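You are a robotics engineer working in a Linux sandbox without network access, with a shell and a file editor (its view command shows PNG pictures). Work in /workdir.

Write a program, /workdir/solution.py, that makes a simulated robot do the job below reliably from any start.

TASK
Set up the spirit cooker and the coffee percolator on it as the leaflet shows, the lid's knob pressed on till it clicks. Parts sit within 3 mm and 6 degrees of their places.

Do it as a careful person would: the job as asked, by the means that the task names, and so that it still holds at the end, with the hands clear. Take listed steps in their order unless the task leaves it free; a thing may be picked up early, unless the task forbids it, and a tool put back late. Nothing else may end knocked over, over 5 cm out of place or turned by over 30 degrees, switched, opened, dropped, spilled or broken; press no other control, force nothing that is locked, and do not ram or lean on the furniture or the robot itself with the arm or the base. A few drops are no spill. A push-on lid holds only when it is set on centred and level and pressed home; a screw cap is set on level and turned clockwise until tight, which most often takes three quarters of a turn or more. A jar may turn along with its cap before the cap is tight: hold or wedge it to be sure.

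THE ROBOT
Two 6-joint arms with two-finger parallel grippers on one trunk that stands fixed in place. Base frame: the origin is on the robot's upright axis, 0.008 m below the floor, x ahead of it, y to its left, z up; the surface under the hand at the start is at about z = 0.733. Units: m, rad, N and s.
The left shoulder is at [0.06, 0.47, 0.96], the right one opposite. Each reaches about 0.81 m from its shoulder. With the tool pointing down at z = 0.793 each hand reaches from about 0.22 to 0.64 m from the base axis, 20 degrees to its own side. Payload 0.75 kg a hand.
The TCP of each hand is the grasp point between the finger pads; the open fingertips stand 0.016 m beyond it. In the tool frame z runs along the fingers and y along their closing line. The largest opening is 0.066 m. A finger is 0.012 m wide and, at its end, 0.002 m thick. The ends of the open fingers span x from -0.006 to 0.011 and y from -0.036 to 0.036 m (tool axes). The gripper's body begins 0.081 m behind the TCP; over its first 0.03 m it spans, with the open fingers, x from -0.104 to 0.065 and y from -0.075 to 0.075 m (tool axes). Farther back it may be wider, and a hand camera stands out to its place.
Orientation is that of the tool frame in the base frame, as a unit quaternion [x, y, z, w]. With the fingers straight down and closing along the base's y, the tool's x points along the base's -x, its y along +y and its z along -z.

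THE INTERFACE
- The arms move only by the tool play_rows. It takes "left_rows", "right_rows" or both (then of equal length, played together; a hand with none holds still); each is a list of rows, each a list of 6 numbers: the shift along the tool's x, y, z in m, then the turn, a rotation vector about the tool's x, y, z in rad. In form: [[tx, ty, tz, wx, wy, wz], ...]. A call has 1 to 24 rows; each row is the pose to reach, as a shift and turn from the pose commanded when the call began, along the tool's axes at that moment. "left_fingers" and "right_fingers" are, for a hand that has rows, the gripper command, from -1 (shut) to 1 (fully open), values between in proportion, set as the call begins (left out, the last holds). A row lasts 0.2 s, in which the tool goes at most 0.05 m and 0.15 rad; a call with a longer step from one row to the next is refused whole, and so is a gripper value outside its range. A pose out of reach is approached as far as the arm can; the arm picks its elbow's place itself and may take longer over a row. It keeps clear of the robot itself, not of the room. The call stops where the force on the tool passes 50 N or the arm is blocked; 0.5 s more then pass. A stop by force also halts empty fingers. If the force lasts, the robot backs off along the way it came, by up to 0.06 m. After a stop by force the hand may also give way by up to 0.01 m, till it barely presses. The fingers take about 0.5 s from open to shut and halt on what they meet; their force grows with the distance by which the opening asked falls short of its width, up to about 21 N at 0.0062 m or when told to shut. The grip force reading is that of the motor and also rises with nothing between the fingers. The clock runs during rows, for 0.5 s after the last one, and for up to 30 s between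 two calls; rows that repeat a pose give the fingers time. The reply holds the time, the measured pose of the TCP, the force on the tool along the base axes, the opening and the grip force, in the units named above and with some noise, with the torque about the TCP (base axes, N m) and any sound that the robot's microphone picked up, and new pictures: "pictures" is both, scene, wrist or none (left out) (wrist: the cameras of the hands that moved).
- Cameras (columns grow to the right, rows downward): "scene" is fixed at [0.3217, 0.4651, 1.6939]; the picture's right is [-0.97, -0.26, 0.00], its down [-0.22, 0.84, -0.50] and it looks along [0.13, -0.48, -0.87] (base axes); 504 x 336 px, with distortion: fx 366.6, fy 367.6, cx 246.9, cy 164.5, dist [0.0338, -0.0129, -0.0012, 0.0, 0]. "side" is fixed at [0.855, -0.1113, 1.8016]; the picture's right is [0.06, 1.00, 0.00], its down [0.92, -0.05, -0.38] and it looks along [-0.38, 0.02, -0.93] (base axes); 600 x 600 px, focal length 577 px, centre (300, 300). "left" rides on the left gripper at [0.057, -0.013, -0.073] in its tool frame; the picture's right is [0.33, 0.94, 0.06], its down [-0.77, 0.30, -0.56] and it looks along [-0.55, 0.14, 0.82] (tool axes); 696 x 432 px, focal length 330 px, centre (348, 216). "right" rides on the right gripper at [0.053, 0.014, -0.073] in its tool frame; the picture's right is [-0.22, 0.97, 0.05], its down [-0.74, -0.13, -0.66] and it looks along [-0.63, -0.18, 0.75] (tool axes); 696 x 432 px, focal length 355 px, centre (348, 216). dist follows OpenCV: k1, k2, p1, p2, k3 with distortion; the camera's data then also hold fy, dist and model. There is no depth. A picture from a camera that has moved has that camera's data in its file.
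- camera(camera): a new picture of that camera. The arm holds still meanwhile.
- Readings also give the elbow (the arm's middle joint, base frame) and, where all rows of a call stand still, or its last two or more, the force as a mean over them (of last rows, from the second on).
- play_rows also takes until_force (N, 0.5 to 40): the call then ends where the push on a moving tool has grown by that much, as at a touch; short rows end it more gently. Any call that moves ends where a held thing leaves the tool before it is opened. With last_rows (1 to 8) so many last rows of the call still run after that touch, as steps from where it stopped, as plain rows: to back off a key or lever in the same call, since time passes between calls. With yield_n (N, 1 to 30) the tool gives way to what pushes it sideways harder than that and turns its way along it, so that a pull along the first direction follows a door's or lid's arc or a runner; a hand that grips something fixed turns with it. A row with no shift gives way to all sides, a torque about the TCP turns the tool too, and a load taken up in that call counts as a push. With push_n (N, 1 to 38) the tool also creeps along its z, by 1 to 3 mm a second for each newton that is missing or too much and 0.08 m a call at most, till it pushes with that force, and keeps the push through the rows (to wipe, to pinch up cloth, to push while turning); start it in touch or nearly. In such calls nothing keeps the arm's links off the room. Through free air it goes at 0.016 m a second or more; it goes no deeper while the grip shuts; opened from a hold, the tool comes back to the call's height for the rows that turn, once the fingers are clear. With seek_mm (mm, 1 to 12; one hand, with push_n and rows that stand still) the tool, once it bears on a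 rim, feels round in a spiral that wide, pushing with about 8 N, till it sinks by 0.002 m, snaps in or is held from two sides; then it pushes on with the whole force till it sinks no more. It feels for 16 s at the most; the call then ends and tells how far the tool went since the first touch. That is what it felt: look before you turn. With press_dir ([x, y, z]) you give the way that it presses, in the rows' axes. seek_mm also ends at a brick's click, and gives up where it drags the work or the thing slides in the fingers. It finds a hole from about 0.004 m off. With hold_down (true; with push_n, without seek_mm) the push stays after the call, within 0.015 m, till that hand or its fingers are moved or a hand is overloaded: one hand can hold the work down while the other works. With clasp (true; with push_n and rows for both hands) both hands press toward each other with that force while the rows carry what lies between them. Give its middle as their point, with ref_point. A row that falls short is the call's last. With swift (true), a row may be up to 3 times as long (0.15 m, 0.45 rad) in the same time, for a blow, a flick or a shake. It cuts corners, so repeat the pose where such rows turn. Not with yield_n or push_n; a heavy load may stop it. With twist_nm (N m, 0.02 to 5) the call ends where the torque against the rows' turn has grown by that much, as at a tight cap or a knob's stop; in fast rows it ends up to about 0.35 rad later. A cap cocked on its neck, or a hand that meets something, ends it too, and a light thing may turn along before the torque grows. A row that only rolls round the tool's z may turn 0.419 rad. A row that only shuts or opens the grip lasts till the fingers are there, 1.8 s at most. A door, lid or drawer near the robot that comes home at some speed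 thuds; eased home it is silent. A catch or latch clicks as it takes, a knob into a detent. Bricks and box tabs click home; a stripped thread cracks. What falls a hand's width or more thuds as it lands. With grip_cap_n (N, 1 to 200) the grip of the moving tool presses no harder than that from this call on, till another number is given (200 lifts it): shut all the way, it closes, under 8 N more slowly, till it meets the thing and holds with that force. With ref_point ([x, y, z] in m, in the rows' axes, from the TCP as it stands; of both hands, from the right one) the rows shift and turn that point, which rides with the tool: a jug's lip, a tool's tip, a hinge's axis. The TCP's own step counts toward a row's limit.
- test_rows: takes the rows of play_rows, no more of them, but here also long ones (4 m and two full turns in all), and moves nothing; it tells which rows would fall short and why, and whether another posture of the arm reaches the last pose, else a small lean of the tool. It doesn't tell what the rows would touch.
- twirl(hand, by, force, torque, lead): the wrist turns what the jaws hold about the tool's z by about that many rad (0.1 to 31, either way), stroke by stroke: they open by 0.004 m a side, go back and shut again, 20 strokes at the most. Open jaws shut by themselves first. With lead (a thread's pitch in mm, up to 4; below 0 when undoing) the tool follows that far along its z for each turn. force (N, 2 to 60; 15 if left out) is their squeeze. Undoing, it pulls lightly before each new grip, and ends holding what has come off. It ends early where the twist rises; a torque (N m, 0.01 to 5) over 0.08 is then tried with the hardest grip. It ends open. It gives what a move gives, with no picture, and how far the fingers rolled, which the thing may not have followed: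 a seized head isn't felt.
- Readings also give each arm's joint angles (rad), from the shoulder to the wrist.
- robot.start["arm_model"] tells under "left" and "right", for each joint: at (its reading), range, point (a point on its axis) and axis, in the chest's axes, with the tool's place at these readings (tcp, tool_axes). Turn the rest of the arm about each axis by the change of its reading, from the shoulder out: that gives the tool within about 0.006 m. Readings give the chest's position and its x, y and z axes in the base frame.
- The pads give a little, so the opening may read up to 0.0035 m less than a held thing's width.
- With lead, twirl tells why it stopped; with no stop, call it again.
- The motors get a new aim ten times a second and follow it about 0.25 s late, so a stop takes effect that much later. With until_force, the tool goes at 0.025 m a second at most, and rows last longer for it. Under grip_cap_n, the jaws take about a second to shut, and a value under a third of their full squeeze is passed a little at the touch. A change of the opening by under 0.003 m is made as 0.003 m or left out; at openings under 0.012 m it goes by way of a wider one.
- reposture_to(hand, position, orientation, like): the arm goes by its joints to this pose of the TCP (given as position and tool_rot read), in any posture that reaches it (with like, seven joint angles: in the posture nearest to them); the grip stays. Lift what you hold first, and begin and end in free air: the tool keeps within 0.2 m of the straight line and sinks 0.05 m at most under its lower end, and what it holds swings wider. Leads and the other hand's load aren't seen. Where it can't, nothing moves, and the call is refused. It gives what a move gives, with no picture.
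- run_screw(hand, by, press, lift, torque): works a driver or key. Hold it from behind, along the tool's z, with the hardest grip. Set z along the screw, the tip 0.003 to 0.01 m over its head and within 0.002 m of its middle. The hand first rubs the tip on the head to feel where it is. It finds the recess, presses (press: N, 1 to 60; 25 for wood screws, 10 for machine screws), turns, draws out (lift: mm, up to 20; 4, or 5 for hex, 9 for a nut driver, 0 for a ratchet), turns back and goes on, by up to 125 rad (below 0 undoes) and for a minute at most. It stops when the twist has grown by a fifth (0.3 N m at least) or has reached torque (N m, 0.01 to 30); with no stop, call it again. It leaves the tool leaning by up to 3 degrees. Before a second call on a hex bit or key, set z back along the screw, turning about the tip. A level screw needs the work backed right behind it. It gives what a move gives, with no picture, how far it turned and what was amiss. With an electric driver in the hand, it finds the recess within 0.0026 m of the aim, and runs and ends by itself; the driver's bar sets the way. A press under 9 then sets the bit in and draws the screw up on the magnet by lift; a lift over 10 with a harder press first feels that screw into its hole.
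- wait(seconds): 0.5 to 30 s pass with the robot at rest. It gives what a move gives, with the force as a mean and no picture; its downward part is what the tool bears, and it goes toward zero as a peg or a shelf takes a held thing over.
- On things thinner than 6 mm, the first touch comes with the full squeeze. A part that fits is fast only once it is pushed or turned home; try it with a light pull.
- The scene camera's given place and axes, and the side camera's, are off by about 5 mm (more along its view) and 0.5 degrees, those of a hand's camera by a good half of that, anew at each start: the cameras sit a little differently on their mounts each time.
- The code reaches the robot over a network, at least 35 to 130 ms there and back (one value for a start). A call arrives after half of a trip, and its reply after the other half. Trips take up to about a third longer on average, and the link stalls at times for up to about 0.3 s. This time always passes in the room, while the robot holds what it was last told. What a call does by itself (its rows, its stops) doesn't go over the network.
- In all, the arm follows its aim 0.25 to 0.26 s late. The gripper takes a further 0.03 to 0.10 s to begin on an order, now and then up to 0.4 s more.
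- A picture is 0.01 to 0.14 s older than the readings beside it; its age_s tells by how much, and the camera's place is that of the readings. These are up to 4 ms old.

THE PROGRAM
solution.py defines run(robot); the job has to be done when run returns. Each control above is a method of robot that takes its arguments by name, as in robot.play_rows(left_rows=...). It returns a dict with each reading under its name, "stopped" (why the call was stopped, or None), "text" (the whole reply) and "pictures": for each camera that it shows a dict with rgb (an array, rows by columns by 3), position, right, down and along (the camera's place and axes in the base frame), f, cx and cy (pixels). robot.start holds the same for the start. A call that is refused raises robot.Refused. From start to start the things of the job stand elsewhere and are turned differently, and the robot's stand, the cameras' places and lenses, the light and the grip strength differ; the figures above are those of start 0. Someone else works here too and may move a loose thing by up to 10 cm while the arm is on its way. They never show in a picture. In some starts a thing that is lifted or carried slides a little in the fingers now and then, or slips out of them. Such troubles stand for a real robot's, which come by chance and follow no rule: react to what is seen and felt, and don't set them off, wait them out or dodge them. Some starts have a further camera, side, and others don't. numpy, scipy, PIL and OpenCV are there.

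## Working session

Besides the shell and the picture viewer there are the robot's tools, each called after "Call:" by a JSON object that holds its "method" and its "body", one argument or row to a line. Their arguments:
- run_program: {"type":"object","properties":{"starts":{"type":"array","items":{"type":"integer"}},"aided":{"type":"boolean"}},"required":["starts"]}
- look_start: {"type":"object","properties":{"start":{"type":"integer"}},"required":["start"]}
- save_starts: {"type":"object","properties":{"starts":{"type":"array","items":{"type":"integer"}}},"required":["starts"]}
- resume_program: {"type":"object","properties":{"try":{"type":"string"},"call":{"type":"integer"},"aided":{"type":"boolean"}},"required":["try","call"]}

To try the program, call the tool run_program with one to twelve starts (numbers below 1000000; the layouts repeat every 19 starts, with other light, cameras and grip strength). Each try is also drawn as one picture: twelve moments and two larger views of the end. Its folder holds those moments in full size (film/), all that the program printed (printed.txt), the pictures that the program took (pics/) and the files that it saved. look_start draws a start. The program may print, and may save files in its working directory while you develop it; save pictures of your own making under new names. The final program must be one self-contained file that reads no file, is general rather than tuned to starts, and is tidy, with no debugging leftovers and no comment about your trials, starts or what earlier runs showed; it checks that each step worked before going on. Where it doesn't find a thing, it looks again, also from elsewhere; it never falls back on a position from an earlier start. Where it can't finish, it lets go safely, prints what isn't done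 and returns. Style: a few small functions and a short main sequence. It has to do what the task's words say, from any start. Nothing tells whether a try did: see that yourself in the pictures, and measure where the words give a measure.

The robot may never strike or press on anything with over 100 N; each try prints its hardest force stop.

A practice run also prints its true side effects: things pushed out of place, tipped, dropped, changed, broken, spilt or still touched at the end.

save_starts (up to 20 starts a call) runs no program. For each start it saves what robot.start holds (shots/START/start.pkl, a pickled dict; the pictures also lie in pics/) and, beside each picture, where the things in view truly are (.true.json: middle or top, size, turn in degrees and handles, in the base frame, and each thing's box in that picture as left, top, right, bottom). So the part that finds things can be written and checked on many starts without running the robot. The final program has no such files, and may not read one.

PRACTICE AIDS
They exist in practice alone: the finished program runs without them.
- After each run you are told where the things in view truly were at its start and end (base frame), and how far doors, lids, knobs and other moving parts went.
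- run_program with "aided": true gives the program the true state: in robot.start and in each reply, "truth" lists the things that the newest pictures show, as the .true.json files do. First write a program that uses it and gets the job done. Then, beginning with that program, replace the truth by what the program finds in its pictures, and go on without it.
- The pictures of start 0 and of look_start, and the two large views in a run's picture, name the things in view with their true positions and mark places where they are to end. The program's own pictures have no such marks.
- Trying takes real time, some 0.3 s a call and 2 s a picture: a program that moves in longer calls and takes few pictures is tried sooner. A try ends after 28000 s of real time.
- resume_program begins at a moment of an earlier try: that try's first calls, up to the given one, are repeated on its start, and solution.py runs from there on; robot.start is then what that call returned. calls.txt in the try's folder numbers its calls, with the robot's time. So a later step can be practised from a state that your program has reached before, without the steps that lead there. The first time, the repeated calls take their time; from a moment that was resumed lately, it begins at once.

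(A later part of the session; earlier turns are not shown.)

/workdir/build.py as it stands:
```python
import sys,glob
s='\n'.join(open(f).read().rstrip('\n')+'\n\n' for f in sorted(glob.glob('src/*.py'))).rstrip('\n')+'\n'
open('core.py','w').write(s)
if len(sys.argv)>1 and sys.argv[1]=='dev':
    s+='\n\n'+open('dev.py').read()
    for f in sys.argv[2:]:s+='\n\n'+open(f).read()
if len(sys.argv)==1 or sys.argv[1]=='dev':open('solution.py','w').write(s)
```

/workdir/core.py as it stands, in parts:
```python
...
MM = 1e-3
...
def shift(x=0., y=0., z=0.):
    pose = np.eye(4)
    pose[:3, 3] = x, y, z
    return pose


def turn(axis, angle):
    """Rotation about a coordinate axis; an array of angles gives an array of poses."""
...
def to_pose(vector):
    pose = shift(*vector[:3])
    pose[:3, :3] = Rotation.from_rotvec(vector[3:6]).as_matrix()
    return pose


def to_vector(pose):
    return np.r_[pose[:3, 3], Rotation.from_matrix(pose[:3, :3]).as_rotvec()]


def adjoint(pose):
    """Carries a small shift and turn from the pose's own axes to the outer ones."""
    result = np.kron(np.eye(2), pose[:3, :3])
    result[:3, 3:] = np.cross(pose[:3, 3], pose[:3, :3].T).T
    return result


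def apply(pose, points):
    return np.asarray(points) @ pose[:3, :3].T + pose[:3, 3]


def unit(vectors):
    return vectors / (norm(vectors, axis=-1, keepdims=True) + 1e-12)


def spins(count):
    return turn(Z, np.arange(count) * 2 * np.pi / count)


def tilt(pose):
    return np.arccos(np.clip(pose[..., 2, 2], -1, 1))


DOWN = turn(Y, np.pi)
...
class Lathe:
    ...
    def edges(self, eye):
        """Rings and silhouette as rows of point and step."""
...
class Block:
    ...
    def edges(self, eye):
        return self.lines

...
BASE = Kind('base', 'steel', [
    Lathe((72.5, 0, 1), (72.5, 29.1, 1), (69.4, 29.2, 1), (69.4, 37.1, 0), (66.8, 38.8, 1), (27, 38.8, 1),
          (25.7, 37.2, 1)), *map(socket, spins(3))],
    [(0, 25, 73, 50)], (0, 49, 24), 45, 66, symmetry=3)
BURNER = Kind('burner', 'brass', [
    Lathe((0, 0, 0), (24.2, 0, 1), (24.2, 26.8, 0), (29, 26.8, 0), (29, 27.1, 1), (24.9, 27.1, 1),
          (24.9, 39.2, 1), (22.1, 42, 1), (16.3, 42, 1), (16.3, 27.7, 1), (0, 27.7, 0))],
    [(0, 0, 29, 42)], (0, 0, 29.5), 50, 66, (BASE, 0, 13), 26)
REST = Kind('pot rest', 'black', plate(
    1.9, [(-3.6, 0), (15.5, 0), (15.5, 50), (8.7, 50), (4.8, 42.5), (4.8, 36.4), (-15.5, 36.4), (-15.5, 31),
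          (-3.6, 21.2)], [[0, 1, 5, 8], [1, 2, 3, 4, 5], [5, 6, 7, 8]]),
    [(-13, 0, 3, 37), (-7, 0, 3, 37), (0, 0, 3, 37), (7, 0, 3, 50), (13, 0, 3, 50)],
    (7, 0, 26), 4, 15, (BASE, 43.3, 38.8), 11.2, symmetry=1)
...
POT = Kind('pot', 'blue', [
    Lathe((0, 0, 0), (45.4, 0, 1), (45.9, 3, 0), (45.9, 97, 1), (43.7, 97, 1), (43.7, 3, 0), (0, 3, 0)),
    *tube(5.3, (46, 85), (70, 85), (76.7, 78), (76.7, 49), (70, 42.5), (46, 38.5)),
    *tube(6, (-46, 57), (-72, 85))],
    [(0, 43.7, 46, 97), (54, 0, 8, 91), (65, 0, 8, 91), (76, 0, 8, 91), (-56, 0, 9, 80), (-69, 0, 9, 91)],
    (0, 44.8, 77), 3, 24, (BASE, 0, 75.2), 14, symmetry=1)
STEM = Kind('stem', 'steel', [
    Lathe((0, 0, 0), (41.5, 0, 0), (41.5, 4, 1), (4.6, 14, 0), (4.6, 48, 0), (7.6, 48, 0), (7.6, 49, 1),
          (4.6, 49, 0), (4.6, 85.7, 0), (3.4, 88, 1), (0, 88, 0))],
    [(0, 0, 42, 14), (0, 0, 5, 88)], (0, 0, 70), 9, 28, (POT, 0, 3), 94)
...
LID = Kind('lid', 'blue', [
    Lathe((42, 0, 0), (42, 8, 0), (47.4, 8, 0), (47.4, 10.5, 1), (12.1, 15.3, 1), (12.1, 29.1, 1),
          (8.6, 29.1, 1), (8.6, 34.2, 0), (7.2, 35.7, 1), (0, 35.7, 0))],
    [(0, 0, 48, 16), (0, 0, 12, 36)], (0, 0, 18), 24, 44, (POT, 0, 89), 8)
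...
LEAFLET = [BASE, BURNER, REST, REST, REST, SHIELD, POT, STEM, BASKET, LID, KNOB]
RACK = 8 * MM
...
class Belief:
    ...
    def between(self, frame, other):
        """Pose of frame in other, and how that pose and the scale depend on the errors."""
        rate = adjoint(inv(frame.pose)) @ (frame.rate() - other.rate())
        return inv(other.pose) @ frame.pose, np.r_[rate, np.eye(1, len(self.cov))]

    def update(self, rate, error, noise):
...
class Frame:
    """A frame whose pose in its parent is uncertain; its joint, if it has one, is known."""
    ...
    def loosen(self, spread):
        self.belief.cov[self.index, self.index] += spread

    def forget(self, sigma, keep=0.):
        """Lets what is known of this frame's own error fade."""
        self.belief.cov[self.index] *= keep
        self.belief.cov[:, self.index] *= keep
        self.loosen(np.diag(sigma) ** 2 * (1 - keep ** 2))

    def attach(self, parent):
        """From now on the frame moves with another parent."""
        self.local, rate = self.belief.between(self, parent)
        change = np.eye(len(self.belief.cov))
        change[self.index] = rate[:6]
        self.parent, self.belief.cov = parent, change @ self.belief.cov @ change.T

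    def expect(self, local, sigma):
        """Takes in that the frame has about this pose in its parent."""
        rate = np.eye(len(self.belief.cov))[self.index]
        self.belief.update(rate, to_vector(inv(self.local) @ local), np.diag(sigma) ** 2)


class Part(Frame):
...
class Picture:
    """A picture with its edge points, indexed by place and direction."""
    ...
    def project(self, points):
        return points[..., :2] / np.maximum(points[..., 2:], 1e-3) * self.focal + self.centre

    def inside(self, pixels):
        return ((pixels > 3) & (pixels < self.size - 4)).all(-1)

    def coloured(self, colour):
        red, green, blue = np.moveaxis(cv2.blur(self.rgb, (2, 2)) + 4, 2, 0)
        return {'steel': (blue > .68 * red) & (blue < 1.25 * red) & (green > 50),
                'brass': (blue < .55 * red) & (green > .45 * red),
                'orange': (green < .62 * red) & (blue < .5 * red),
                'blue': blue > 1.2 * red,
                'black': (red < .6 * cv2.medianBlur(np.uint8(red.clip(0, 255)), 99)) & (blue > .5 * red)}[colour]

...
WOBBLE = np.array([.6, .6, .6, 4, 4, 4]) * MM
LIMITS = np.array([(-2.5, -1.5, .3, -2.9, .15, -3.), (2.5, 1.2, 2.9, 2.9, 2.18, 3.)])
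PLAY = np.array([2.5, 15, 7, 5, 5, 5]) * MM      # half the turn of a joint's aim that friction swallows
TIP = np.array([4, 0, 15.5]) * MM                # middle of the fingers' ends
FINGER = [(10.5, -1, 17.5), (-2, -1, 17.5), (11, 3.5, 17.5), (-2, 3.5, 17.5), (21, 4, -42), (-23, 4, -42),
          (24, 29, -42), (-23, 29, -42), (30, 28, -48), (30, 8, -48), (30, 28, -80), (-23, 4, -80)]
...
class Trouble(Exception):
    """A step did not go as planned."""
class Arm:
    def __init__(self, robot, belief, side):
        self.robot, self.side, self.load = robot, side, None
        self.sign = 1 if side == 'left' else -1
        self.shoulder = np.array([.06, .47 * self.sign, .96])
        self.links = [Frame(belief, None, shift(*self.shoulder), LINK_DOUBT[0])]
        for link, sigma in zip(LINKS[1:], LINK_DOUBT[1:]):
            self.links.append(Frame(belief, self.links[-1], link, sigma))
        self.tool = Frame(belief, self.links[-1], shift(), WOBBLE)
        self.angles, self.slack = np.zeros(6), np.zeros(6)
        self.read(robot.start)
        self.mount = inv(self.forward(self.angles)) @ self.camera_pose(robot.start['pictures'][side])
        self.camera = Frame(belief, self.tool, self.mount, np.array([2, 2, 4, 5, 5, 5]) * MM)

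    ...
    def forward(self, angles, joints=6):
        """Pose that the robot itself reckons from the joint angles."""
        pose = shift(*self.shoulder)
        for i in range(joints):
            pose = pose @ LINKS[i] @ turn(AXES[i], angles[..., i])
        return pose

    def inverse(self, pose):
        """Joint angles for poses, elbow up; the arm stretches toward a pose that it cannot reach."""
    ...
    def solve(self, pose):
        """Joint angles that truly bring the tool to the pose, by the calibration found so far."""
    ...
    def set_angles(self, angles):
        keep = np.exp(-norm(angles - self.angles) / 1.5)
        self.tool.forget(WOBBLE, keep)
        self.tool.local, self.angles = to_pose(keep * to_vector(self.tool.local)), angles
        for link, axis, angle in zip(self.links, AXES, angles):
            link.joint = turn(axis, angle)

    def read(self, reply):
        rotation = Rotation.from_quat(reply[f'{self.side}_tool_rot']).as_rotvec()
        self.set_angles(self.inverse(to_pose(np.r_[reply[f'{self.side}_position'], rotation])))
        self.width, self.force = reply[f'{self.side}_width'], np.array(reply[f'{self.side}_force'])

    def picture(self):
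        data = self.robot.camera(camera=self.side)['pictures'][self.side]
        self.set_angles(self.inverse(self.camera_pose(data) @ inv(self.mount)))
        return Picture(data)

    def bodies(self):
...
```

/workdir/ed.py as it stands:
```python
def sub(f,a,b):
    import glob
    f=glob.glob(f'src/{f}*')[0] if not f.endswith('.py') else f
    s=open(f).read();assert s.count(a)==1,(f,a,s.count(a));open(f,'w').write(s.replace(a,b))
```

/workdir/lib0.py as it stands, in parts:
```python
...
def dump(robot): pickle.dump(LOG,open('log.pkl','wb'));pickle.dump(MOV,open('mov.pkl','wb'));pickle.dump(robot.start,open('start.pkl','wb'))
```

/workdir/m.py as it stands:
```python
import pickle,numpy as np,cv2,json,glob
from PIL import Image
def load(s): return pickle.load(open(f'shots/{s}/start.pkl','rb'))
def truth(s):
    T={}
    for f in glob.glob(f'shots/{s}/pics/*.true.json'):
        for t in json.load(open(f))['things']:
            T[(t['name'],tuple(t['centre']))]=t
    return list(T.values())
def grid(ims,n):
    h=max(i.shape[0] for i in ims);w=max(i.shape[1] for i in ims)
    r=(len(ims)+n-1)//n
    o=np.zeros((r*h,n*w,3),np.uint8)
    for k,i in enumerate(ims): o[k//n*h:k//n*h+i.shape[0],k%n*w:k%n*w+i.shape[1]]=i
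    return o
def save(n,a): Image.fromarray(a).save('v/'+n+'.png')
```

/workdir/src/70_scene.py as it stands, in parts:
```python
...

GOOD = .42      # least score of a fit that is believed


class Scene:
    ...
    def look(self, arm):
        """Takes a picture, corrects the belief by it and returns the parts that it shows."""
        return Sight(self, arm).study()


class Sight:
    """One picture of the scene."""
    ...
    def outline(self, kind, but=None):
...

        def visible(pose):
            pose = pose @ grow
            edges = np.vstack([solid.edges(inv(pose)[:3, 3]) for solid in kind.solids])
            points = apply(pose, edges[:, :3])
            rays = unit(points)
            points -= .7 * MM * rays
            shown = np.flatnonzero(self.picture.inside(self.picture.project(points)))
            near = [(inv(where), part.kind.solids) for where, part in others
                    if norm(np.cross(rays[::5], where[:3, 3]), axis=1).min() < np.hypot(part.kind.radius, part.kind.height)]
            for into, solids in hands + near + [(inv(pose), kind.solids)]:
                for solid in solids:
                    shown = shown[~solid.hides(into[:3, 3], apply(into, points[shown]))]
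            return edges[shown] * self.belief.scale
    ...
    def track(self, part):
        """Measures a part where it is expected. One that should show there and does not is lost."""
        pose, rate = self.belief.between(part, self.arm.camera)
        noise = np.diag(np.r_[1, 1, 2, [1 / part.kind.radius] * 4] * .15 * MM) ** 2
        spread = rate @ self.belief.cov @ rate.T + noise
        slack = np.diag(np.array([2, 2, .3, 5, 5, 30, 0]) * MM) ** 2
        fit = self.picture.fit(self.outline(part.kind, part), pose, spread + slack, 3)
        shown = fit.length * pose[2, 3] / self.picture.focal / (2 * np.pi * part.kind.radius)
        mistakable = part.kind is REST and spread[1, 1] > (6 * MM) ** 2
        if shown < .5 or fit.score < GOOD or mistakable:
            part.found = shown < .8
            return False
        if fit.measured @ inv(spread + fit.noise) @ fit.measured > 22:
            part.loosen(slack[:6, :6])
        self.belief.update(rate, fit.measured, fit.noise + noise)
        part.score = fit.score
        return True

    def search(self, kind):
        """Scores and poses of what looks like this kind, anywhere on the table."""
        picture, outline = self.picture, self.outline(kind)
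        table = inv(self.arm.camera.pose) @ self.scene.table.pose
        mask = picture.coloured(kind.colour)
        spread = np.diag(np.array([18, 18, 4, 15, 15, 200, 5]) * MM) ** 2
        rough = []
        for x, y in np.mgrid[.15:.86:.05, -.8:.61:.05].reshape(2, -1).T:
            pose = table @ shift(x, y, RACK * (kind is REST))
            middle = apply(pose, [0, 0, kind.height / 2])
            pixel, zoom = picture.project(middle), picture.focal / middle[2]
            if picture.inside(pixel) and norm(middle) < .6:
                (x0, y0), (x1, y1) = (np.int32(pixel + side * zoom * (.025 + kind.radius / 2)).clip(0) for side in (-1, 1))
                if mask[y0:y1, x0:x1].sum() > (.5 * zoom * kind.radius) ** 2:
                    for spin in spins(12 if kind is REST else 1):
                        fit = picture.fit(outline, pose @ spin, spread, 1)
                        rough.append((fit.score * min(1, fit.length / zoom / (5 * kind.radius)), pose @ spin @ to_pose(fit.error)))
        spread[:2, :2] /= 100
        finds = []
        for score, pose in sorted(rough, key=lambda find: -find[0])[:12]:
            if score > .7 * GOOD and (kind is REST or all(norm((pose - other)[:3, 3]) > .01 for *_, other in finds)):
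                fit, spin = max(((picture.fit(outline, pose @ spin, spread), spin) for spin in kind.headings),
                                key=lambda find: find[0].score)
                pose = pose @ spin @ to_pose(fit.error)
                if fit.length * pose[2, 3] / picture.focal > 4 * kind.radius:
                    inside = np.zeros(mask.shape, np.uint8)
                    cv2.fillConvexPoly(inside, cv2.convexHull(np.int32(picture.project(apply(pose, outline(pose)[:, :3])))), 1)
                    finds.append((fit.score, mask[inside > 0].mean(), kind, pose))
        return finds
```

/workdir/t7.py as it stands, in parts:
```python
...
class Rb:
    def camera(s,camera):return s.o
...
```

```bash
cd /workdir
python - <<'E'
from ed import sub
sub('60',"PLAY = np.array([2.5, 15, 7, 5, 5, 5]) * MM      # half the turn of a joint's aim that friction swallows\nTIP = np.array([4, 0, 15.5]) * MM                # middle of the fingers' ends\n",
"PLAY = np.array([2.5, 16, 4, 2.5, 2.5, 2.5]) * MM    # how far friction makes each joint trail its aim\nPAD = np.array([3.5, 0, 9]) * MM                     # where the fingers bear on a part\nOPEN = 66 * MM\n")
sub('60',"""        keep = np.exp(-norm(angles - self.angles) / 1.5)
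        self.tool.forget(WOBBLE, keep)
        self.tool.local, self.angles = to_pose(keep * to_vector(self.tool.local)), angles
""","""        self.angles = angles
""")
sub('60',"""        self.angles, self.slack = np.zeros(6), np.zeros(6)
""","""        self.lead, self.last_view = np.zeros(6), np.zeros(6)
""")
sub('60',"""        return Picture(data)
""","""        keep = .85 * np.exp(-norm(self.angles - self.last_view) / 1.5)
        self.tool.forget(WOBBLE, keep)
        self.tool.local, self.last_view = to_pose(keep * to_vector(self.tool.local)), self.angles
        return Picture(data)

    def play(self, rows, opening=None, **options):
        options[f'{self.side}_rows'] = np.array(rows).tolist()
        if opening is not None:
            options[f'{self.side}_fingers'] = float(np.clip(2 * opening / OPEN - 1, -1, 1))
        reply = self.robot.play_rows(**options)
        self.read(reply)
        if reply['stopped']:
            self.lead = np.zeros(6)
            raise Trouble(f"the {self.side} arm was stopped: {reply['stopped']}")
        return reply

    def follow(self, path, opening=None):
        \"\"\"Moves through a list of joint angles, with each joint's aim leading by its friction.\"\"\"
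        aims, last = [self.angles + self.lead], self.angles
        for angles in np.clip(path, *LIMITS):
            self.lead, last = np.clip(self.lead + 2 * (angles - last), -PLAY, PLAY), angles
            way = self.forward(np.linspace(aims[-1], angles + self.lead, 9))
            steps = 8 * np.array([to_vector(inv(a) @ b) for a, b in zip(way, way[1:])])
            count = int(max(norm(steps[:, :3], axis=1).max() / .04, norm(steps[:, 3:], axis=1).max() / .135)) + 1
            aims += list(np.linspace(aims[-1], angles + self.lead, count + 1)[1:])
        poses = self.forward(np.array(aims))
        for i in range(0, len(poses) - 1, 24):
            self.play([to_vector(inv(poses[i]) @ pose) for pose in poses[i + 1:i + 25]], opening)
        self.lead = np.clip(aims[-1] - self.angles, -PLAY, PLAY)

    def rise(self, height, pace=.02):
        \"\"\"Straight up or down, by so much a row.\"\"\"
        heights = np.linspace(0, height, int(abs(height) / pace) + 2)[1:]
        self.follow([self.solve(shift(z=z) @ self.tool.pose) for z in heights])

    def set_fingers(self, opening):
        self.play(np.zeros((4, 6)), opening)
""")
sub('50',"""'blue': blue > 1.2 * red,
                'black': (red < .6 * cv2.medianBlur(np.uint8(red.clip(0, 255)), 99)) & (blue > .5 * red)}[colour]""",
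"""'blue': blue > 1.08 * red,
                'black': (red < .48 * np.percentile(red, 85)) & (blue > .5 * red)}[colour]""")
s=open('src/70_scene.py').read()
s=s[:s.index("    def search(self")]+'''    def search(self, kind):
        """Scores and poses of what looks like this kind, anywhere on the table."""
        picture, outline, mask = self.picture, self.outline(kind), self.picture.coloured(kind.colour)
        table = inv(self.arm.camera.pose) @ self.scene.table.pose
        spread = np.diag(np.array([18, 18, 6, 20, 20, 200, 5]) * MM) ** 2
        rough = []
        for x, y in np.mgrid[.2:.86:.05, -.8:.61:.05].reshape(2, -1).T:
            pose = table @ shift(x, y, RACK * (kind is REST))
            middle = apply(pose, [0, 0, kind.height / 2])
            pixel, zoom = picture.project(middle), picture.focal / middle[2]
            if picture.inside(pixel) and norm(middle) < .6:
                low, high = (np.int32(pixel + side * zoom * (.025 + kind.radius / 2)).clip(0) for side in (-1, 1))
                if mask[low[1]:high[1], low[0]:high[0]].sum() > (.5 * zoom * kind.radius) ** 2:
                    rough += [self.rate(kind, outline, mask, pose @ spin, spread, 1)
                              for spin in spins(12 if kind is REST else 1)]
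        spread[:2, :2] /= 50
        finds = []
        for score, _, pose in sorted(rough, key=lambda find: -find[0])[:15]:
            if score > .3 and all(norm(pose - other) > .01 + .2 * (kind is not REST) * (
                    norm((pose - other)[:3, 3]) < .01) for *_, other in finds):
                finds.append(max((self.rate(kind, outline, mask, pose @ spin, spread, 3) for spin in kind.headings),
                                 key=lambda find: find[0]))
        return [find for find in finds if find[0] > SURE]

    def rate(self, kind, outline, mask, pose, spread, rounds):
        """Fits a kind near a pose; the score also asks for its colour and for a telling view."""
        fit = self.picture.fit(outline, pose, spread, rounds)
        pose = pose @ to_pose(fit.error)
        if fit.score < .3 or not len(edges := outline(pose)):
            return 0., kind, pose
        area = np.zeros(mask.shape, np.uint8)
        cv2.fillConvexPoly(area, cv2.convexHull(np.int32(self.picture.project(apply(pose, edges[:, :3])) + .5)), 1)
        factors = [mask[area > 0].mean() / FILL[kind.colour], len(edges) / len(outline(pose, alone=True)) / .85]
        if kind is REST:        # seen edge on, it is like a joint between planks
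            factors.append(abs(unit(pose[:3, 3]) @ pose[:3, 1]) / .2)
        if kind is STEM:        # unlike the basket, it has no dark bore at its top
            column, row = np.int32(self.picture.project(apply(pose, [0, 0, kind.height])) + .5).clip(0, self.picture.size - 1)
            factors.append(self.picture.rgb[row, column].sum() / self.picture.rgb[area > 0].sum(1).mean() / .7)
        return fit.score * np.minimum(factors, 1).prod(), kind, pose

    def adopt(self, score, kind, pose):
        """Puts a missing part where something like it was found, unless a likelier part is there."""
        part = next((part for part in self.scene.parts if part.kind is kind and not part.found), None)
        world = self.arm.camera.pose @ pose
        rivals = [other for other in self.scene.parts if other.found
                  and norm((other.pose - world)[:2, 3]) < .85 * max(kind.radius, other.kind.radius)]
        if not part or any(other.kind is kind or other.parent is not self.scene.table or other.score > score
                           for other in rivals):
            return None
        for other in rivals:
            other.found = False
        part.parent, part.seated = self.scene.table, False
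        part.local = shift(*world[:2, 3], RACK * self.belief.scale * (kind is REST)) @ turn(Z, heading(world))
        part.forget([.04, .04, .0003, .002, .002, .2 if kind.symmetry else 1e-4])
        expected, rate = self.belief.between(part, self.arm.camera)
        self.belief.update(rate[:3], to_vector(inv(expected) @ pose)[:3], np.eye(3) * .002 ** 2
                           + np.outer(*[inv(pose)[:3, 3]] * 2) * .03 ** 2)
        part.found = self.track(part)
        return part if part.found else None
'''
open('src/70_scene.py','w').write(s)
sub('70',"""            if score > .3 and all(norm(pose - other) > .01 + .2 * (kind is not REST) * (
                    norm((pose - other)[:3, 3]) < .01) for *_, other in finds):""","""            if score > .3 and (kind is REST or all(norm((pose - other)[:3, 3]) > .01 for *_, other in finds)):""")
sub('70',"GOOD = .42      # least score of a fit that is believed\n","""GOOD, SURE = .42, .55       # least score of a fit where a part is expected, and elsewhere
FILL = {'steel': .65, 'brass': .35, 'orange': .25, 'blue': .5, 'black': .55}     # usual share of the colour
""")
sub('70',"def visible(pose):","def visible(pose, alone=False):")
sub('70',"self.picture.inside(self.picture.project(points)))","self.picture.inside(self.picture.project(points)) | alone)")
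sub('70',"in hands + near + [(inv(pose), kind.solids)]:","in (hands + near) * (not alone) + [(inv(pose), kind.solids)]:")
sub('70',"            part.found = shown < .8\n","            part.found = shown < .8 or part.parent is not self.scene.table\n")
sub('10',"def tilt(pose):","def heading(pose):\n    return np.arctan2(pose[1, 0], pose[0, 0])\n\n\ndef tilt(pose):")
E
cat > src/80_plan.py <<'E'
# ---------------------------------------------------------------- planning

LEANS = turn(Y, -np.arange(-.6, 1.01, .1)) @ DOWN


def hand_discs(opening):
    """The underside of the hand as level discs: x, y, z in the tool frame, and radius."""
    levels = [(16, -1, 9, 0, 2), (2, -6, 12, 1, 8), (-12, -11, 15, 3, 14), (-27, -16, 18, 4, 20),
              (-42, -21, 22, 6, 27), (-58, -21, 28, 6, 28)]
    fingers = [(x, side * (y + opening / MM / 2), z, 1) for z, x0, x1, y0, y1 in levels
               for x in (x0, (x0 + x1) / 2, x1) for y in (y0, y1) for side in (-1, 1)]
    palm = [(x, y, -81, 19) for x in (-20, 15, 48) for y in (-58, -29, 0, 29, 58)]
    bracket = [(x, y, -81, 19) for x in (-87, -55) for y in (-15, 15)]
    return np.array(fingers + palm + bracket + [(45, 0, -140, 40), (-80, 0, -130, 30)]) * MM


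def obstacles(scene, but):
    """Upright rings: x, y, z of the top, inner and outer radius."""
    size = scene.belief.scale * MM
    return np.array(scene.rack + [(*apply(part.pose, [x * size, 0, top * size]), inner * size, outer * size)
                                  for part in scene.parts if part.score and part is not but
                                  for x, inner, outer, top in part.kind.bulk]).reshape(-1, 5)


def arm_balls(arm, angles):
    """Centres of balls of about 5 cm radius that hold forearm and hand."""
    elbow, wrist = (arm.forward(angles, joints)[..., None, :3, 3] for joints in (3, 4))
    hand = np.array([(0, 0, -.02, 1), (.02, -.035, -.1, 1), (.02, .035, -.1, 1), (-.065, 0, -.11, 1)])
    return np.concatenate([wrist + (elbow - wrist) * np.linspace(0, 1, 5)[:, None],
                           (hand @ np.swapaxes(arm.forward(angles), -1, -2))[..., :3]], -2)


def clearance(scene, arm, poses, angles, discs, but=None):
    """For each tool pose, the least gap to parts, table and other arm."""
    balls, rings = arm_balls(arm, angles), obstacles(scene, but)
    points = np.concatenate([discs[:, :3] @ poses[:, :3, :3].swapaxes(1, 2) + poses[:, None, :3, 3],
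                             balls[:, :5] - [0, 0, .04]], 1)
    radii = np.r_[discs[:, 3], [.04] * 5]
    gap = (points[..., 2] - scene.table.pose[2, 3] + .01 * (radii < .002)).min(1)
    for x, y, top, inner, outer in rings:
        apart = np.hypot(points[..., 0] - x, points[..., 1] - y)
        gap = np.minimum(gap, np.maximum(np.maximum(apart - outer, inner - apart) - radii, points[..., 2] - top).min(1))
    other = scene.other(arm)
    return np.minimum(gap, norm(balls[:, :, None] - arm_balls(other, other.angles), axis=-1).min((1, 2)) - .125)


def effort(scene, arm, poses, opening, lift, but=None):
    """How awkward each tool pose is to come down to from so far above; infinite if it cannot be done."""
    shape, poses = poses.shape[:-2], poses.reshape(-1, 4, 4)
    _, first, copies = np.unique((poses.reshape(-1, 16) @ np.sqrt(np.arange(2, 18) * np.pi + 1)).round(8), True, True)
    poses, cost = poses[first], 0.
    for height in lift, 0:
        angles = arm.inverse(shift(z=height) @ poses)
        margin = np.minimum(angles - LIMITS[0], LIMITS[1] - angles) - [0, .04, .22, .1, .08, .15]
        strain = (1 - margin / [.3, .1, .4, .5, .3, .4]).clip(0) ** 2
        cost = cost + np.where((margin > 0).all(1), strain.sum(1), np.inf)
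    cost += np.where((poses @ [0, 0, -.081, 1])[:, 0] > .265, 2 * tilt(poses @ DOWN) ** 2, np.inf)
    cost += .1 * angles[:, 3] ** 2 + .03 * angles[:, 5] ** 2
    able = np.isfinite(cost)
    gap = clearance(scene, arm, poses[able], angles[able], hand_discs(opening), but)
    cost[able] += np.where(gap > -.002, 4 * np.exp(-gap / .008), np.inf)
    return cost[copies].reshape(shape)


def grips(kind, scale):
    """Tool poses, in the part's frame, that hold it."""
    x, y, z = np.multiply(kind.grip, scale * MM)
    around = spins(1 if kind is REST else 24)
    if kind is POT:         # clear of handle and spout
        around = around[abs(around[:, 0, 0]) > .7]
    holds = shift(x, y, z + 7 * MM) @ spins(2 if x or y else 1)[:, None] @ LEANS @ shift(*-PAD)
    return (around[:, None, None] @ holds).reshape(-1, 4, 4)


def seats(scene, part):
    """Poses in which the part would sit right on its bearer."""
    kind, x, z = part.kind.seat
    size, bearer = scene.belief.scale * MM, scene.part(kind)
    poses = bearer.pose @ spins(3 if part.kind.symmetry else 24) @ shift(x * size, 0, z * size)
    if part.kind is POT:    # handle square to one of the rests
        poses = poses @ turn(Z, -np.pi / 2)
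    taken = [other.pose for other in scene.parts if other.kind is part.kind and other.seated and other is not part]
    return np.array([pose for pose in poses if all(norm((pose - other)[:2, 3]) > .02 for other in taken)])


def transfer_costs(scene, part, goals):
    """Grips, and the effort by arm, grip and goal of bringing the part there."""
    kind, holds = part.kind, grips(part.kind, scene.belief.scale)
    return holds, np.array([effort(scene, arm, part.pose @ holds, kind.opening * MM, .05, part)[:, None]
                            + effort(scene, arm, goals @ holds[:, None], kind.opening * MM, kind.depth * MM + .025, part)
                            for arm in scene.arms])


def choose_transfer(scene, part, goals, extra=0.):
    holds, costs = transfer_costs(scene, part, goals)
    costs = costs + extra
    if not np.isfinite(costs).any():
        raise Trouble(f'no hand can carry the {part.kind.name} to its place')
    arm, hold, goal = np.unravel_index(costs.argmin(), costs.shape)
    return scene.arms[arm], holds[hold], goal


def free_spots(scene, part):
    """Poses on the table, among the parts, where there is room for this one; and how crowded they are."""
    rings, radius = obstacles(scene, part), part.kind.radius * scene.belief.scale
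    nearest = min((rings[:, 0] - rings[:, 4]).min() + radius - .015, part.pose[0, 3])
    spots = np.mgrid[nearest:scene.part(BASE).pose[0, 3] + .06:.015, -.2:.2:.015].reshape(2, -1).T
    gap = (norm(spots[:, None] - rings[:, :2], axis=2) - rings[:, 4]).min(1) - radius
    poses = np.array([scene.table.pose @ shift(*spot) for spot in spots])
    return poses[gap > .012], 12 * np.exp(-gap[gap > .012] / .02)


def stations(scene):
    """Poses for the base, and what each would cost in the later steps."""
    spots, cost = free_spots(scene, scene.part(BASE))
    for kind in BURNER, LID:
        cost = cost + 2 * transfer_costs(scene, scene.part(kind), spots @ shift(z=.2))[1].min((0, 1)).clip(0, 9)
    reach = norm(spots[:, None, :2, 3] - [arm.shoulder[:2] for arm in scene.arms], axis=2).max(1)
    best = np.argsort(cost + 30 * reach)[:30]
    poses = spots[best, None] @ spins(24)
    sockets = poses.reshape(-1, 4, 4) @ shift(REST.seat[1] * MM, 0, REST.seat[2] * MM)
    rests = transfer_costs(scene, scene.part(REST), sockets)[1].min((0, 1)).clip(0, 30).reshape(-1, 3, 8).sum(1)
    return poses.reshape(-1, 4, 4), (cost[best, None] + np.tile(rests, 3)).ravel()


def travel(scene, arm, pose, opening=None):
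    """Up, across and down to the pose, as high as it takes to pass over everything."""
    discs, load = hand_discs(max(arm.width, opening or 0)), arm.load
    if load:
        discs = np.r_[discs, [(*apply(load.local, [x * MM, 0, 0]), outer * MM) for x, _, outer, _ in load.kind.bulk]]
    ends = arm.forward(np.array([arm.angles, arm.solve(pose)]))
    best = None
    for height in np.arange(ends[:, 2, 3].min(), max(1.15, ends[:, 2, 3].min() + .01), .02):
        up, down = (arm.inverse(np.linspace(end, shift(z=max(0, height - end[2, 3])) @ end, 4)).clip(*LIMITS) for end in ends)
        across = np.linspace(up[-1], down[-1], 40)
        gap = clearance(scene, arm, arm.forward(across), across, discs, load).min()
        if best is None or gap > best[0] + .002:
            best = gap, up, down
        if gap > .035:
            break
    gap, up, down = best
    if gap < -.005:
        raise Trouble(f'the {arm.side} arm has no free way')
    for path in up[1:], down[-1:], down[-2::-1]:
        if abs(path[-1] - arm.angles).max() > .03:
            arm.follow(path, opening)


def park(scene, arm):
    if arm.sign * arm.tool.pose[1, 3] < .38 or arm.tool.pose[2, 3] < .98:
        travel(scene, arm, shift(.35, .45 * arm.sign, 1.02) @ DOWN, OPEN)


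def view(scene, arm, target, distance, dislike):
    """Looks at a point from where dislike(direction of sight) and effort are least; returns what is seen."""
    poses = np.tile((spins(24)[:, None] @ LEANS).reshape(-1, 4, 4), (3, 1, 1))
    farther = np.repeat([0, .05, .1], len(poses) // 3)
    cameras = poses @ arm.mount
    sight = cameras[:, :3, :3] @ unit([0, -.2, 1])      # beside the fingers
    poses[:, :3, 3] = target - (distance + farther)[:, None] * sight - cameras[:, :3, 3]
    cost = effort(scene, arm, shift(z=-.02) @ poses, OPEN, .02) + dislike(sight) + 15 * farther
    if not np.isfinite(cost.min()):
        return []
    travel(scene, arm, poses[cost.argmin()], OPEN)
    return scene.look(arm)
E
cat > src/90_skills.py <<'E'
# ---------------------------------------------------------------- skills

SURVEY = [(.42, .12), (.42, -.16), (.42, -.45), (.36, .3), (.58, .22), (.6, -.5), (.6, -.2), (.3, -.3),
          (.3, .05), (.55, .02), (.45, -.62), (.5, .45), (.3, -.08), (.7, -.35)]


def survey(scene):
    """Looks over the table until every part is found, first where a lost one was last."""
    lost = [tuple(part.pose[:2, 3]) for part in scene.parts if part.score and not part.found]
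    for x, y in lost + SURVEY:
        if all(part.found for part in scene.parts):
            return
        arm = scene.arms[int(y < 0)]
        park(scene, scene.other(arm))
        view(scene, arm, apply(scene.table.pose, [x, y, 0]), .38, lambda sight: 12 * sight[:, 2])


def align(arm, goal, point, tolerance=.7 * MM):
    """Corrects the tool until a point of it is right over where it is at the goal."""
    for _ in range(8):
        error = apply(goal, point) - apply(arm.tool.pose, point)
        if norm(error[:2]) < tolerance and abs(error[2]) < 3 * MM and norm(to_vector(inv(goal) @ arm.tool.pose)[3:]) < .02:
            return
        arm.follow([arm.solve(shift(z=max(0, -error[2] - 6 * MM) / 4) @ goal)])


def lower(arm, goal):
    """Straight down to the goal in short steps; returns how far above it the tool is held up."""
    stalls, force = 0, arm.force[2]
    while (gap := (arm.tool.pose - goal)[2, 3]) > MM and stalls < 2 and arm.force[2] - force < 15:
        step = min(gap, np.clip(gap / 4, 4 * MM, 7 * MM))
        arm.follow([arm.solve(shift(z=gap - share * step) @ goal) for share in (.5, 1)])
        stalls = stalls + 1 if (arm.tool.pose - goal)[2, 3] > gap - step / 3 else 0
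    return gap


def sight(scene, arm, part):
    """Looks at a part; it has to be there, and about where it was."""
    before = part.pose
    if part not in scene.look(arm) or norm(to_vector(inv(before) @ part.pose) * [1, 1, 1, 0, 0, .1]) > .025:
        raise Trouble(f'the {part.kind.name} is not where it was')


def pick(scene, arm, part, grip):
    kind = part.kind
    over = shift(z=kind.height - kind.grip[2] * MM + .01)
    park(scene, scene.other(arm))
    if kind is REST:
        view(scene, arm, apply(part.pose, [0, 0, .025]), .17, lambda ray: -5 * abs(ray @ part.pose[:3, 1]).clip(0, .6))
    travel(scene, arm, shift(z=.045) @ over @ part.pose @ grip, OPEN)
    sight(scene, arm, part)
    arm.follow([arm.solve(shift(z=.02) @ over @ part.pose @ grip)], kind.opening * MM)
    align(arm, over @ part.pose @ grip, PAD, 2 * MM)
    sight(scene, arm, part)
    align(arm, over @ part.pose @ grip, PAD, 1.2 * MM)
    if lower(arm, part.pose @ grip) > 5 * MM:
        raise Trouble(f'the fingers do not get down to the {kind.name}')
    align(arm, part.pose @ grip, PAD, 1.2 * MM)
    arm.set_fingers(0)
    if not .4 * kind.width < arm.width / MM < kind.width + 7:
        raise Trouble(f'the {kind.name} is not between the fingers')
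    scene.take(arm, part, grip)
    arm.rise(.03 + (kind.depth * MM if part.inserted else 0), .008)


def let_go(scene, arm, bearer):
    part = arm.load
    scene.leave(arm, bearer)
    arm.follow([arm.angles] + [arm.solve(shift(z=2 * MM) @ arm.tool.pose)] * 3, part.kind.opening * MM)
    arm.rise(.04, .007)


def nearest(poses, pose):
    return poses[norm(poses - pose, axis=(1, 2)).argmin()]


def place(scene, arm, part, goals):
    """Lowers the held part onto the handiest of goals(), which are read anew after each look."""
    kind, other = part.kind, scene.other(arm)
    hover, entry = (shift(z=kind.depth * MM * scene.belief.scale + gap) for gap in (.022, .005))
    cost = effort(scene, arm, goals() @ inv(part.local), kind.opening * MM, hover[2, 3], part)
    chosen = goals()[cost.argmin()]

    def aim():
        return nearest(goals(), chosen) @ inv(part.local)

    travel(scene, arm, shift(z=.015) @ hover @ aim())
    for _ in range(4):
        scene.look(arm)
        align(arm, hover @ aim(), part.local[:3, 3], 3 * MM)
        if kind is not BASE:
            view(scene, other, part.pose[:3, 3], .24,
                 lambda ray: 6 * (ray[:, 2] + .6) ** 2 - 3 * abs(ray @ part.pose[:3, 1]) * (kind is REST))
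            scene.look(arm)
        align(arm, entry @ aim(), part.local[:3, 3])
        if lower(arm, shift(z=-4 * MM) @ aim()) < 7 * MM:
            return
        arm.rise((hover @ aim() - arm.tool.pose)[2, 3], .008)
    raise Trouble(f'the {kind.name} does not go into its seat')


def move_base(scene):
    """Carries the base to where both hands can work on it."""
    base = scene.part(BASE)
    goals, extra = stations(scene)
    arm, grip, goal = choose_transfer(scene, base, goals, extra)
    spot = inv(scene.table.pose) @ goals[[goal]]
    pick(scene, arm, base, grip)
    place(scene, arm, base, lambda: scene.table.pose @ spot)
    let_go(scene, arm, scene.table)
    arm.rise(.04)
    sight(scene, arm, base)
    base.seated = True


def assemble(scene, part):
    """Brings a part to its seat and checks that it sits there."""
    arm, grip, _ = choose_transfer(scene, part, seats(scene, part))
    pick(scene, arm, part, grip)
    place(scene, arm, part, lambda: seats(scene, part))
    let_go(scene, arm, scene.part(part.kind.seat[0]))
    scene.look(arm)
    scene.look(scene.other(arm))
    error = to_vector(inv(nearest(seats(scene, part), part.pose)) @ part.pose)
    if norm(error[:3]) > 3 * MM or norm(error[3:5]) > .08:
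        raise Trouble(f'the {part.kind.name} does not sit right')
    part.seated = True


def free_hands(scene):
    for arm in scene.arms:
        if arm.load:
            let_go(scene, arm, scene.table)
        else:
            arm.set_fingers(max(arm.width + .01, .02))
            arm.rise(.04)


def run(robot):
    scene = Scene(robot)
    for part in scene.parts:
        for _ in range(4):
            try:
                survey(scene)
                move_base(scene) if part.kind is BASE else assemble(scene, part)
                break
            except Trouble as trouble:
                print(trouble)
                free_hands(scene)
        else:
            break
    for arm in scene.arms:
        park(scene, arm)
E
python - <<'E'
from ed import sub
sub('70',"""        self.parts = [Part(self.belief, self.table, kind) for kind in LEAFLET]
""","""        self.parts = [Part(self.belief, self.table, kind) for kind in LEAFLET]
        self.rack = []

    def part(self, kind):
        return next(part for part in self.parts if part.kind is kind)

    def other(self, arm):
        return self.arms[arm is self.arms[0]]

    def take(self, arm, part, grip):
        \"\"\"The shut fingers have centred the part and turned it flat against them.\"\"\"
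        part.attach(arm.tool)
        pads = adjoint(inv(part.local) @ shift(*PAD))
        part.loosen(pads @ np.diag(np.array([.6, 3, .6, 50, 25, 50]) * MM) ** 2 @ pads.T)
        error = to_vector(shift(*-PAD) @ inv(grip) @ inv(part.local) @ shift(*PAD))
        rate = inv(pads) @ np.eye(len(self.belief.cov))[part.index]
        self.belief.update(rate[[1, 3, 5]], error[[1, 3, 5]], np.diag([.3 * MM, .02, .015]) ** 2)
        arm.load = part

    def leave(self, arm, bearer):
        \"\"\"The part is let go on its bearer; both may have shifted a little.\"\"\"
        part, arm.load = arm.load, None
        part.attach(bearer)
        part.loosen(np.diag(np.array([1.2, 1.2, 1.5, 30, 30, 30]) * MM) ** 2)
        if bearer is self.table:
            part.expect(shift(*part.local[:2, 3]) @ turn(Z, heading(part.local)), [1, 1, 3e-4, .002, .002, 1])
        else:
            self.part(BASE).loosen(np.diag(np.array([1, 1, 0, 0, 0, 15]) * MM) ** 2)
""")
sub('40',"""kind, 0., False, False
""","""kind, 0., False, False
        self.inserted = False
""")
E
cat > dev.py <<'E'
# ---- development harness
import pickle as _pk, time as _t, copy as _cp, os as _os, traceback as _tb
np.set_printoptions(suppress=True, linewidth=220)
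_F=[None];_S=dict(n=0,looks=0,truth=[],t=0,scene=None,fits=[])
def P_(*a):
    if _F[0] is None:_F[0]=open('out.txt','w');_os.makedirs('L',exist_ok=True)
    print(*a,file=_F[0],flush=True)
def mm_(v,k=1):return (np.asarray(v)*1e3).round(k).tolist()
class Wrap:
    def __init__(s,r):s.r=r;s.start=r.start;s.Refused=r.Refused
    def __deepcopy__(s,m):return None
    def __getattr__(s,n):
        def f(**k):
            o=getattr(s.r,n)(**k);_S['n']+=1
            if o.get('pictures') and 'truth' in o:_S['truth']=o['truth']
            if n!='camera':
                _S['t']=o.get('time_s');h='left' if 'left_rows' in k else 'right'
                ex=[l for l in o['text'].split('\n') if not l.startswith(('left_','right_','time_s','chest','truth')) and 'allow a turn' not in l]
                if 'time_s' in o:P_('   .',_S['n'],_S['t'],h[0],len(k.get(h+'_rows',[])),mm_(o[h+'_position']),o[h+'_force'],'w',mm_(o[h+'_width']),*ex)
            return o
        return f
def state_(sc):
    fr=sc.belief.frames
    return dict(cov=sc.belief.cov.copy(),scale=sc.belief.scale,frames=[(f.local.copy(),f.joint.copy(),fr.index(f.parent) if f.parent else None) for f in fr],
      parts=[{k:v for k,v in vars(p).items() if isinstance(v,(bool,float,int,np.floating,np.bool_))} for p in sc.parts],
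      scene={k:_cp.deepcopy(v) for k,v in vars(sc).items() if k not in('belief','table','arms','parts')},
      arms=[({k:_cp.copy(v) for k,v in vars(a).items() if isinstance(v,(float,int,str,np.ndarray))},sc.parts.index(a.load) if a.load else None) for a in sc.arms])
def restore_(sc,st):
    fr=sc.belief.frames;sc.belief.cov=st['cov'].copy();sc.belief.scale=st['scale'];vars(sc).update(st['scene'])
    for f,(l,j,p) in zip(fr,st['frames']):f.local,f.joint,f.parent=l,j,None if p is None else fr[p]
    for p,d in zip(sc.parts,st['parts']):vars(p).update(d)
    for a,(d,l) in zip(sc.arms,st['arms']):vars(a).update(d);a.load=None if l is None else sc.parts[l]
def true_(p,T):
    c=apply(p.pose,np.array([5.9e-3*(p.kind is POT),0,p.kind.height/2])*p.belief.scale)
    t=min((t for t in T if t['name'].split()[-1]==p.kind.name.split()[-1]),key=lambda t:norm(c-t['centre']),default=None)
    return '' if t is None else ' d%s tilt %.0f/%s'%(mm_(c-t['centre'],0),np.degrees(tilt(p.pose)),t['tilt'])
def overlay_(v,seen,z=1):
    im=cv2.resize(v.picture.rgb.astype(np.uint8),None,fx=z,fy=z,interpolation=cv2.INTER_CUBIC)
    for p in v.scene.parts:
        if p.score:
            M=inv(v.arm.camera.pose)@p.pose;u=np.int32((v.picture.project(apply(M,v.outline(p.kind,p)(M)[:,:3]))+.5)*z)
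            im[u[:,1],u[:,0]]=(0,255,0) if p in seen else (255,0,255) if p.found else (255,0,0)
    return np.ascontiguousarray(im[::-1,::-1])
_study,_track,_fit,_loosen=Sight.study,Sight.track,Picture.fit,Frame.loosen
def fit_(s,*a,**k):
    _S['fit']=_fit(s,*a,**k);return _S['fit']
def loosen_(s,*a,**k):
    _S['loose']=True;return _loosen(s,*a,**k)
def track_(s,p,*a,**k):
    _S['loose']=False;_S['fit']=None;b=inv(s.arm.camera.pose)@p.pose;r=_track(s,p,*a,**k);f=_S['fit']
    if f and f.length:_S['fits'].append((p,r,f.score,f.length,_S['loose'],to_vector(inv(b)@inv(s.arm.camera.pose)@p.pose)))
    return r
def report_(s,T):
    out=[]
    for p,r,sc,ln,lo,d in _S['fits']:
        if r or not p.found or p.parent is not s.scene.table:
            out.append('      %s%d %s %.2f/%d%s'%(p.kind.name.split()[-1],s.scene.parts.index(p),'ok' if r else '--' if p.found else 'LOST',sc,ln,' MOVED' if lo else '')+((' step%s'%mm_(d[:3])+' %.1fdeg'%np.degrees(norm(d[3:]))) if r else '')+true_(p,T))
    return '\n'.join(out)
def study_(s,*a,**k):
    t0=_t.time();st=state_(s.scene);_S['fits']=[];seen=_study(s,*a,**k);n=_S['looks'];_S['looks']+=1
    P_('  look',n,s.arm.side,'call',_S['n'],'%.1fs'%(_t.time()-t0),'scale %.4f table %.4f'%(s.belief.scale,s.scene.table.pose[2,3]),'missing',[p.kind.name for p in s.scene.parts if not p.found]);P_(report_(s,_S['truth']))
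    cv2.imwrite('L/%03d.jpg'%n,overlay_(s,seen)[...,::-1],[1,92])
    _pk.dump(dict(state=st,side=s.arm.side,rgb=cv2.imencode('.png',s.picture.rgb.astype(np.uint8))[1],f=s.picture.focal,truth=_S['truth']),open('L/%03d.pkl'%n,'wb'))
    return seen
Sight.track,Picture.fit,Frame.loosen=track_,fit_,loosen_
def _trace(name):
    f=globals()[name]
    def g(*a,**k):
        lab=' '.join(x.kind.name if isinstance(x,Part) else x.side for x in a if isinstance(x,(Part,Arm)));t0=_t.time()
        if name in('assemble','move_base','press_knob'):_pk.dump(state_(a[0]),open('L/at%d.pkl'%_S['n'],'wb'))
        P_(name,lab,'call',_S['n'])
        try:r=f(*a,**k)
        except Trouble as e:P_('TROUBLE in',name,e);raise
        if name in('align','lower'):
            pt=a[2] if name=='align' else (a[0].load.local[:3,3] if a[0].load else PAD)
            P_(' =>',name,mm_(apply(a[0].tool.pose,pt)-apply(a[1],pt)),'rot',mm_(to_vector(inv(a[1])@a[0].tool.pose)[3:],0),'q',a[0].angles.round(2))
        if name=='choose_transfer':P_(' =>',r[0].side,'lean %.2f'%tilt(r[1]@DOWN),'%.1fs'%(_t.time()-t0))
        if name=='assemble':P_(' => seat error',mm_(to_vector(inv(nearest(seats(*a),a[1].pose))@a[1].pose)))
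        return r
    globals()[name]=g
for _n in 'survey align lower pick place let_go move_base assemble view choose_transfer stations press_knob'.split():
    if _n in globals():_trace(_n)
_run=run
def run(robot):
    Sight.study=study_;t0=_t.time();P_('start')
    try:_run(Wrap(robot))
    except Exception:P_(_tb.format_exc());raise
    finally:P_('END real %.0fs cpu %.0fs'%(_t.time()-t0,_t.process_time()))
E
cat > tplan.py <<'E'
import sys,time
from m import *
import core
from core import *
np.set_printoptions(suppress=True,linewidth=200)
class Rb:pass
def mk(s,rng=None):
    r=Rb();r.start=load(s);sc=Scene(r);T=truth(s)
    b=[t for t in T if 'base' in t['name']][0];sc.table.local=shift(z=b['foot_top_z'][0]);sc.belief.scale=b['size'][0]/.145
    for p in sc.parts:
        t=[t for t in T if t['name'].split()[-1]==p.kind.name.split()[-1]][0];T.remove(t)
        p.local=shift(*t['centre'][:2],.008*(p.kind is REST))@turn(Z,np.radians(t['yaw']+90*(p.kind is BASE)))@shift(-.0059*(p.kind is POT));p.found=True;p.score=.8
    for a in sc.arms:a.set_angles(a.inverse(shift(.35,.45*a.sign,1.02)@DOWN))
    return sc
if __name__=='__main__':
  for s in eval(sys.argv[1]):
    sc=mk(s);t0=time.time();out=[]
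    for p in sc.parts:
        g,e=stations(sc) if p.kind is BASE else (seats(sc,p),0)
        try:a,h,k=choose_transfer(sc,p,g,e)
        except Trouble:out.append(p.kind.name+' FAIL');k=0
        else:out.append('%s %s%.1f/%.1f'%(p.kind.name.split()[-1][:4],a.side[0],tilt(h@DOWN),transfer_costs(sc,p,g[[k]])[1].min()))
        p.local=inv(sc.table.pose)@g[k];p.seated=True
    print(s,sc.parts[0].pose[:2,3].round(2),*out,'%.0fs'%(time.time()-t0),flush=True)
E
python build.py dev; export OMP_NUM_THREADS=1; python tplan.py "range(10)" & python tplan.py "range(10,19)"; wait
```

```text
0 [ 0.53 -0.12] base r0.5/1.2 burner FAIL rest l0.7/4.3 pot rest FAIL pot rest FAIL shie l0.9/4.7 pot r0.1/0.1 stem r0.5/2.8 bask r0.2/1.7 lid r0.2/1.1 knob r0.5/3.0 3s
10 [ 0.5 -0.1] base r0.5/1.4 burner FAIL rest l0.5/2.1 pot rest FAIL pot rest FAIL shie r0.0/0.3 pot l0.7/2.5 stem r0.3/1.5 bask r0.2/1.9 lid r0.2/1.0 knob r0.2/1.9 5s
1 [ 0.46 -0.18] base r0.0/0.1 burner FAIL rest l0.8/3.9 rest r0.2/1.4 rest r0.0/0.7 shie r0.0/0.2 pot FAIL stem r0.1/0.9 bask r0.0/1.4 lid r0.0/0.6 knob r0.3/2.2 6s
11 [ 0.37 -0.06] base r0.0/0.1 burner FAIL rest l0.2/1.4 rest l0.2/1.3 rest l0.5/2.0 shie l0.0/0.2 pot r0.0/0.0 stem r0.1/0.9 bask r0.0/1.2 lid r0.0/0.7 knob l0.4/2.6 6s
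2 [0.45 0.05] base r0.4/0.8 burner FAIL rest l0.1/2.9 rest l0.0/4.2 rest l0.2/1.5 shie l0.0/0.2 pot r0.5/1.2 stem r0.5/3.8 bask l0.2/1.9 lid r0.5/2.0 knob l0.3/2.5 3s
12 [0.34 0.13] base l0.4/1.3 burner FAIL rest l0.0/1.2 rest l0.0/0.8 rest l0.0/0.9 shie l0.1/0.4 pot r0.5/1.1 stem r0.6/4.4 bask r0.5/3.6 lid r0.6/2.5 knob l0.4/2.4 3s
13 [ 0.61 -0.04] base r0.6/3.1 burner FAIL rest l0.6/5.2 pot rest FAIL pot rest FAIL shie r0.6/2.3 pot l0.9/4.1 stem r0.8/6.4 bask r0.7/5.4 lid r0.7/3.6 knob r0.7/5.0 1s
14 [0.51 0.08] base l0.6/2.0 burner FAIL rest l0.0/1.2 rest l0.1/1.9 rest l0.4/1.7 shie r0.6/2.7 pot l0.1/0.1 stem l0.3/1.7 bask r0.8/6.0 lid r0.8/3.8 knob l0.3/2.2 2s
3 [ 0.5  -0.12] base r0.0/0.2 burner FAIL rest l0.6/3.9 pot rest FAIL rest r0.2/1.6 shie r0.0/0.2 pot l0.9/4.3 stem r0.2/1.4 bask r0.2/2.0 lid r0.1/0.8 knob r0.1/1.8 5s
15 [ 0.52 -0.01] base r0.4/0.9 burner FAIL rest l0.4/4.1 rest l0.7/4.1 pot rest FAIL shie l0.3/0.7 pot r0.5/1.1 stem r0.6/4.1 bask r0.5/3.3 lid r0.5/2.3 knob r0.6/3.6 2s
16 [0.45 0.14] base l0.4/1.2 burner FAIL rest l0.0/0.7 rest l0.0/1.3 rest l0.1/2.1 shie r0.7/2.6 pot l0.0/0.0 stem l0.4/2.4 bask r0.9/7.6 lid r0.9/4.5 knob r0.9/5.5 2s
4 [ 0.45 -0.04] base r0.0/0.2 burner FAIL rest l0.3/1.6 rest l0.6/4.3 rest l0.5/8.8 shie r0.0/0.2 pot l0.4/0.7 stem r0.3/1.6 bask r0.2/1.6 lid r0.2/1.1 knob r0.3/2.4 4s
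5 [0.39 0.04] base r0.2/0.4 burner FAIL rest l0.0/2.2 rest l0.1/3.6 rest l0.0/0.8 shie l0.0/0.2 pot r0.2/0.2 stem r0.4/2.3 bask r0.3/2.5 lid r0.3/1.4 knob r0.3/2.5 4s
17 [ 0.33 -0.04] base r0.0/0.1 burner FAIL rest l0.0/3.5 rest l0.0/1.3 rest l0.3/1.3 shie r0.0/0.2 pot r0.4/0.7 stem r0.1/1.2 bask r0.1/1.6 lid r0.1/0.8 knob r0.3/2.0 6s
6 [0.44 0.05] base l0.2/0.4 burner FAIL rest l0.0/0.9 rest l0.0/1.2 rest l0.2/1.1 shie l0.0/0.3 pot r0.4/0.8 stem r0.5/3.4 bask r0.5/3.5 lid r0.5/2.2 knob l0.4/2.6 4s
18 [ 0.47 -0.04] base r0.2/0.4 burner FAIL rest l0.3/5.2 rest l0.7/3.4 pot rest FAIL shie l0.2/0.5 pot r0.1/0.2 stem r0.4/2.1 bask r0.3/2.2 lid r0.3/1.3 knob r0.3/2.3 5s
7 [ 0.31 -0.06] base l0.3/0.5 burner FAIL rest l0.1/3.1 rest l0.1/1.1 rest l0.4/1.6 shie l0.0/0.2 pot r0.0/0.0 stem r0.1/0.9 bask r0.0/1.2 lid r0.0/0.6 knob l0.4/2.5 7s
8 [0.45 0.02] base r0.2/0.4 burner FAIL rest l0.0/1.6 rest l0.1/1.2 rest l0.4/2.0 shie r0.1/0.3 pot r0.3/0.6 stem l0.3/2.2 bask r0.4/3.1 lid r0.4/1.7 knob r0.4/2.8 3s
9 [ 0.48 -0.16] base r0.0/0.1 burner FAIL rest l0.6/4.0 pot rest FAIL pot rest FAIL shie l0.9/4.6 pot r0.0/0.0 stem r0.1/0.8 bask r0.0/1.2 lid r0.0/0.6 knob r0.3/2.6 4s
```

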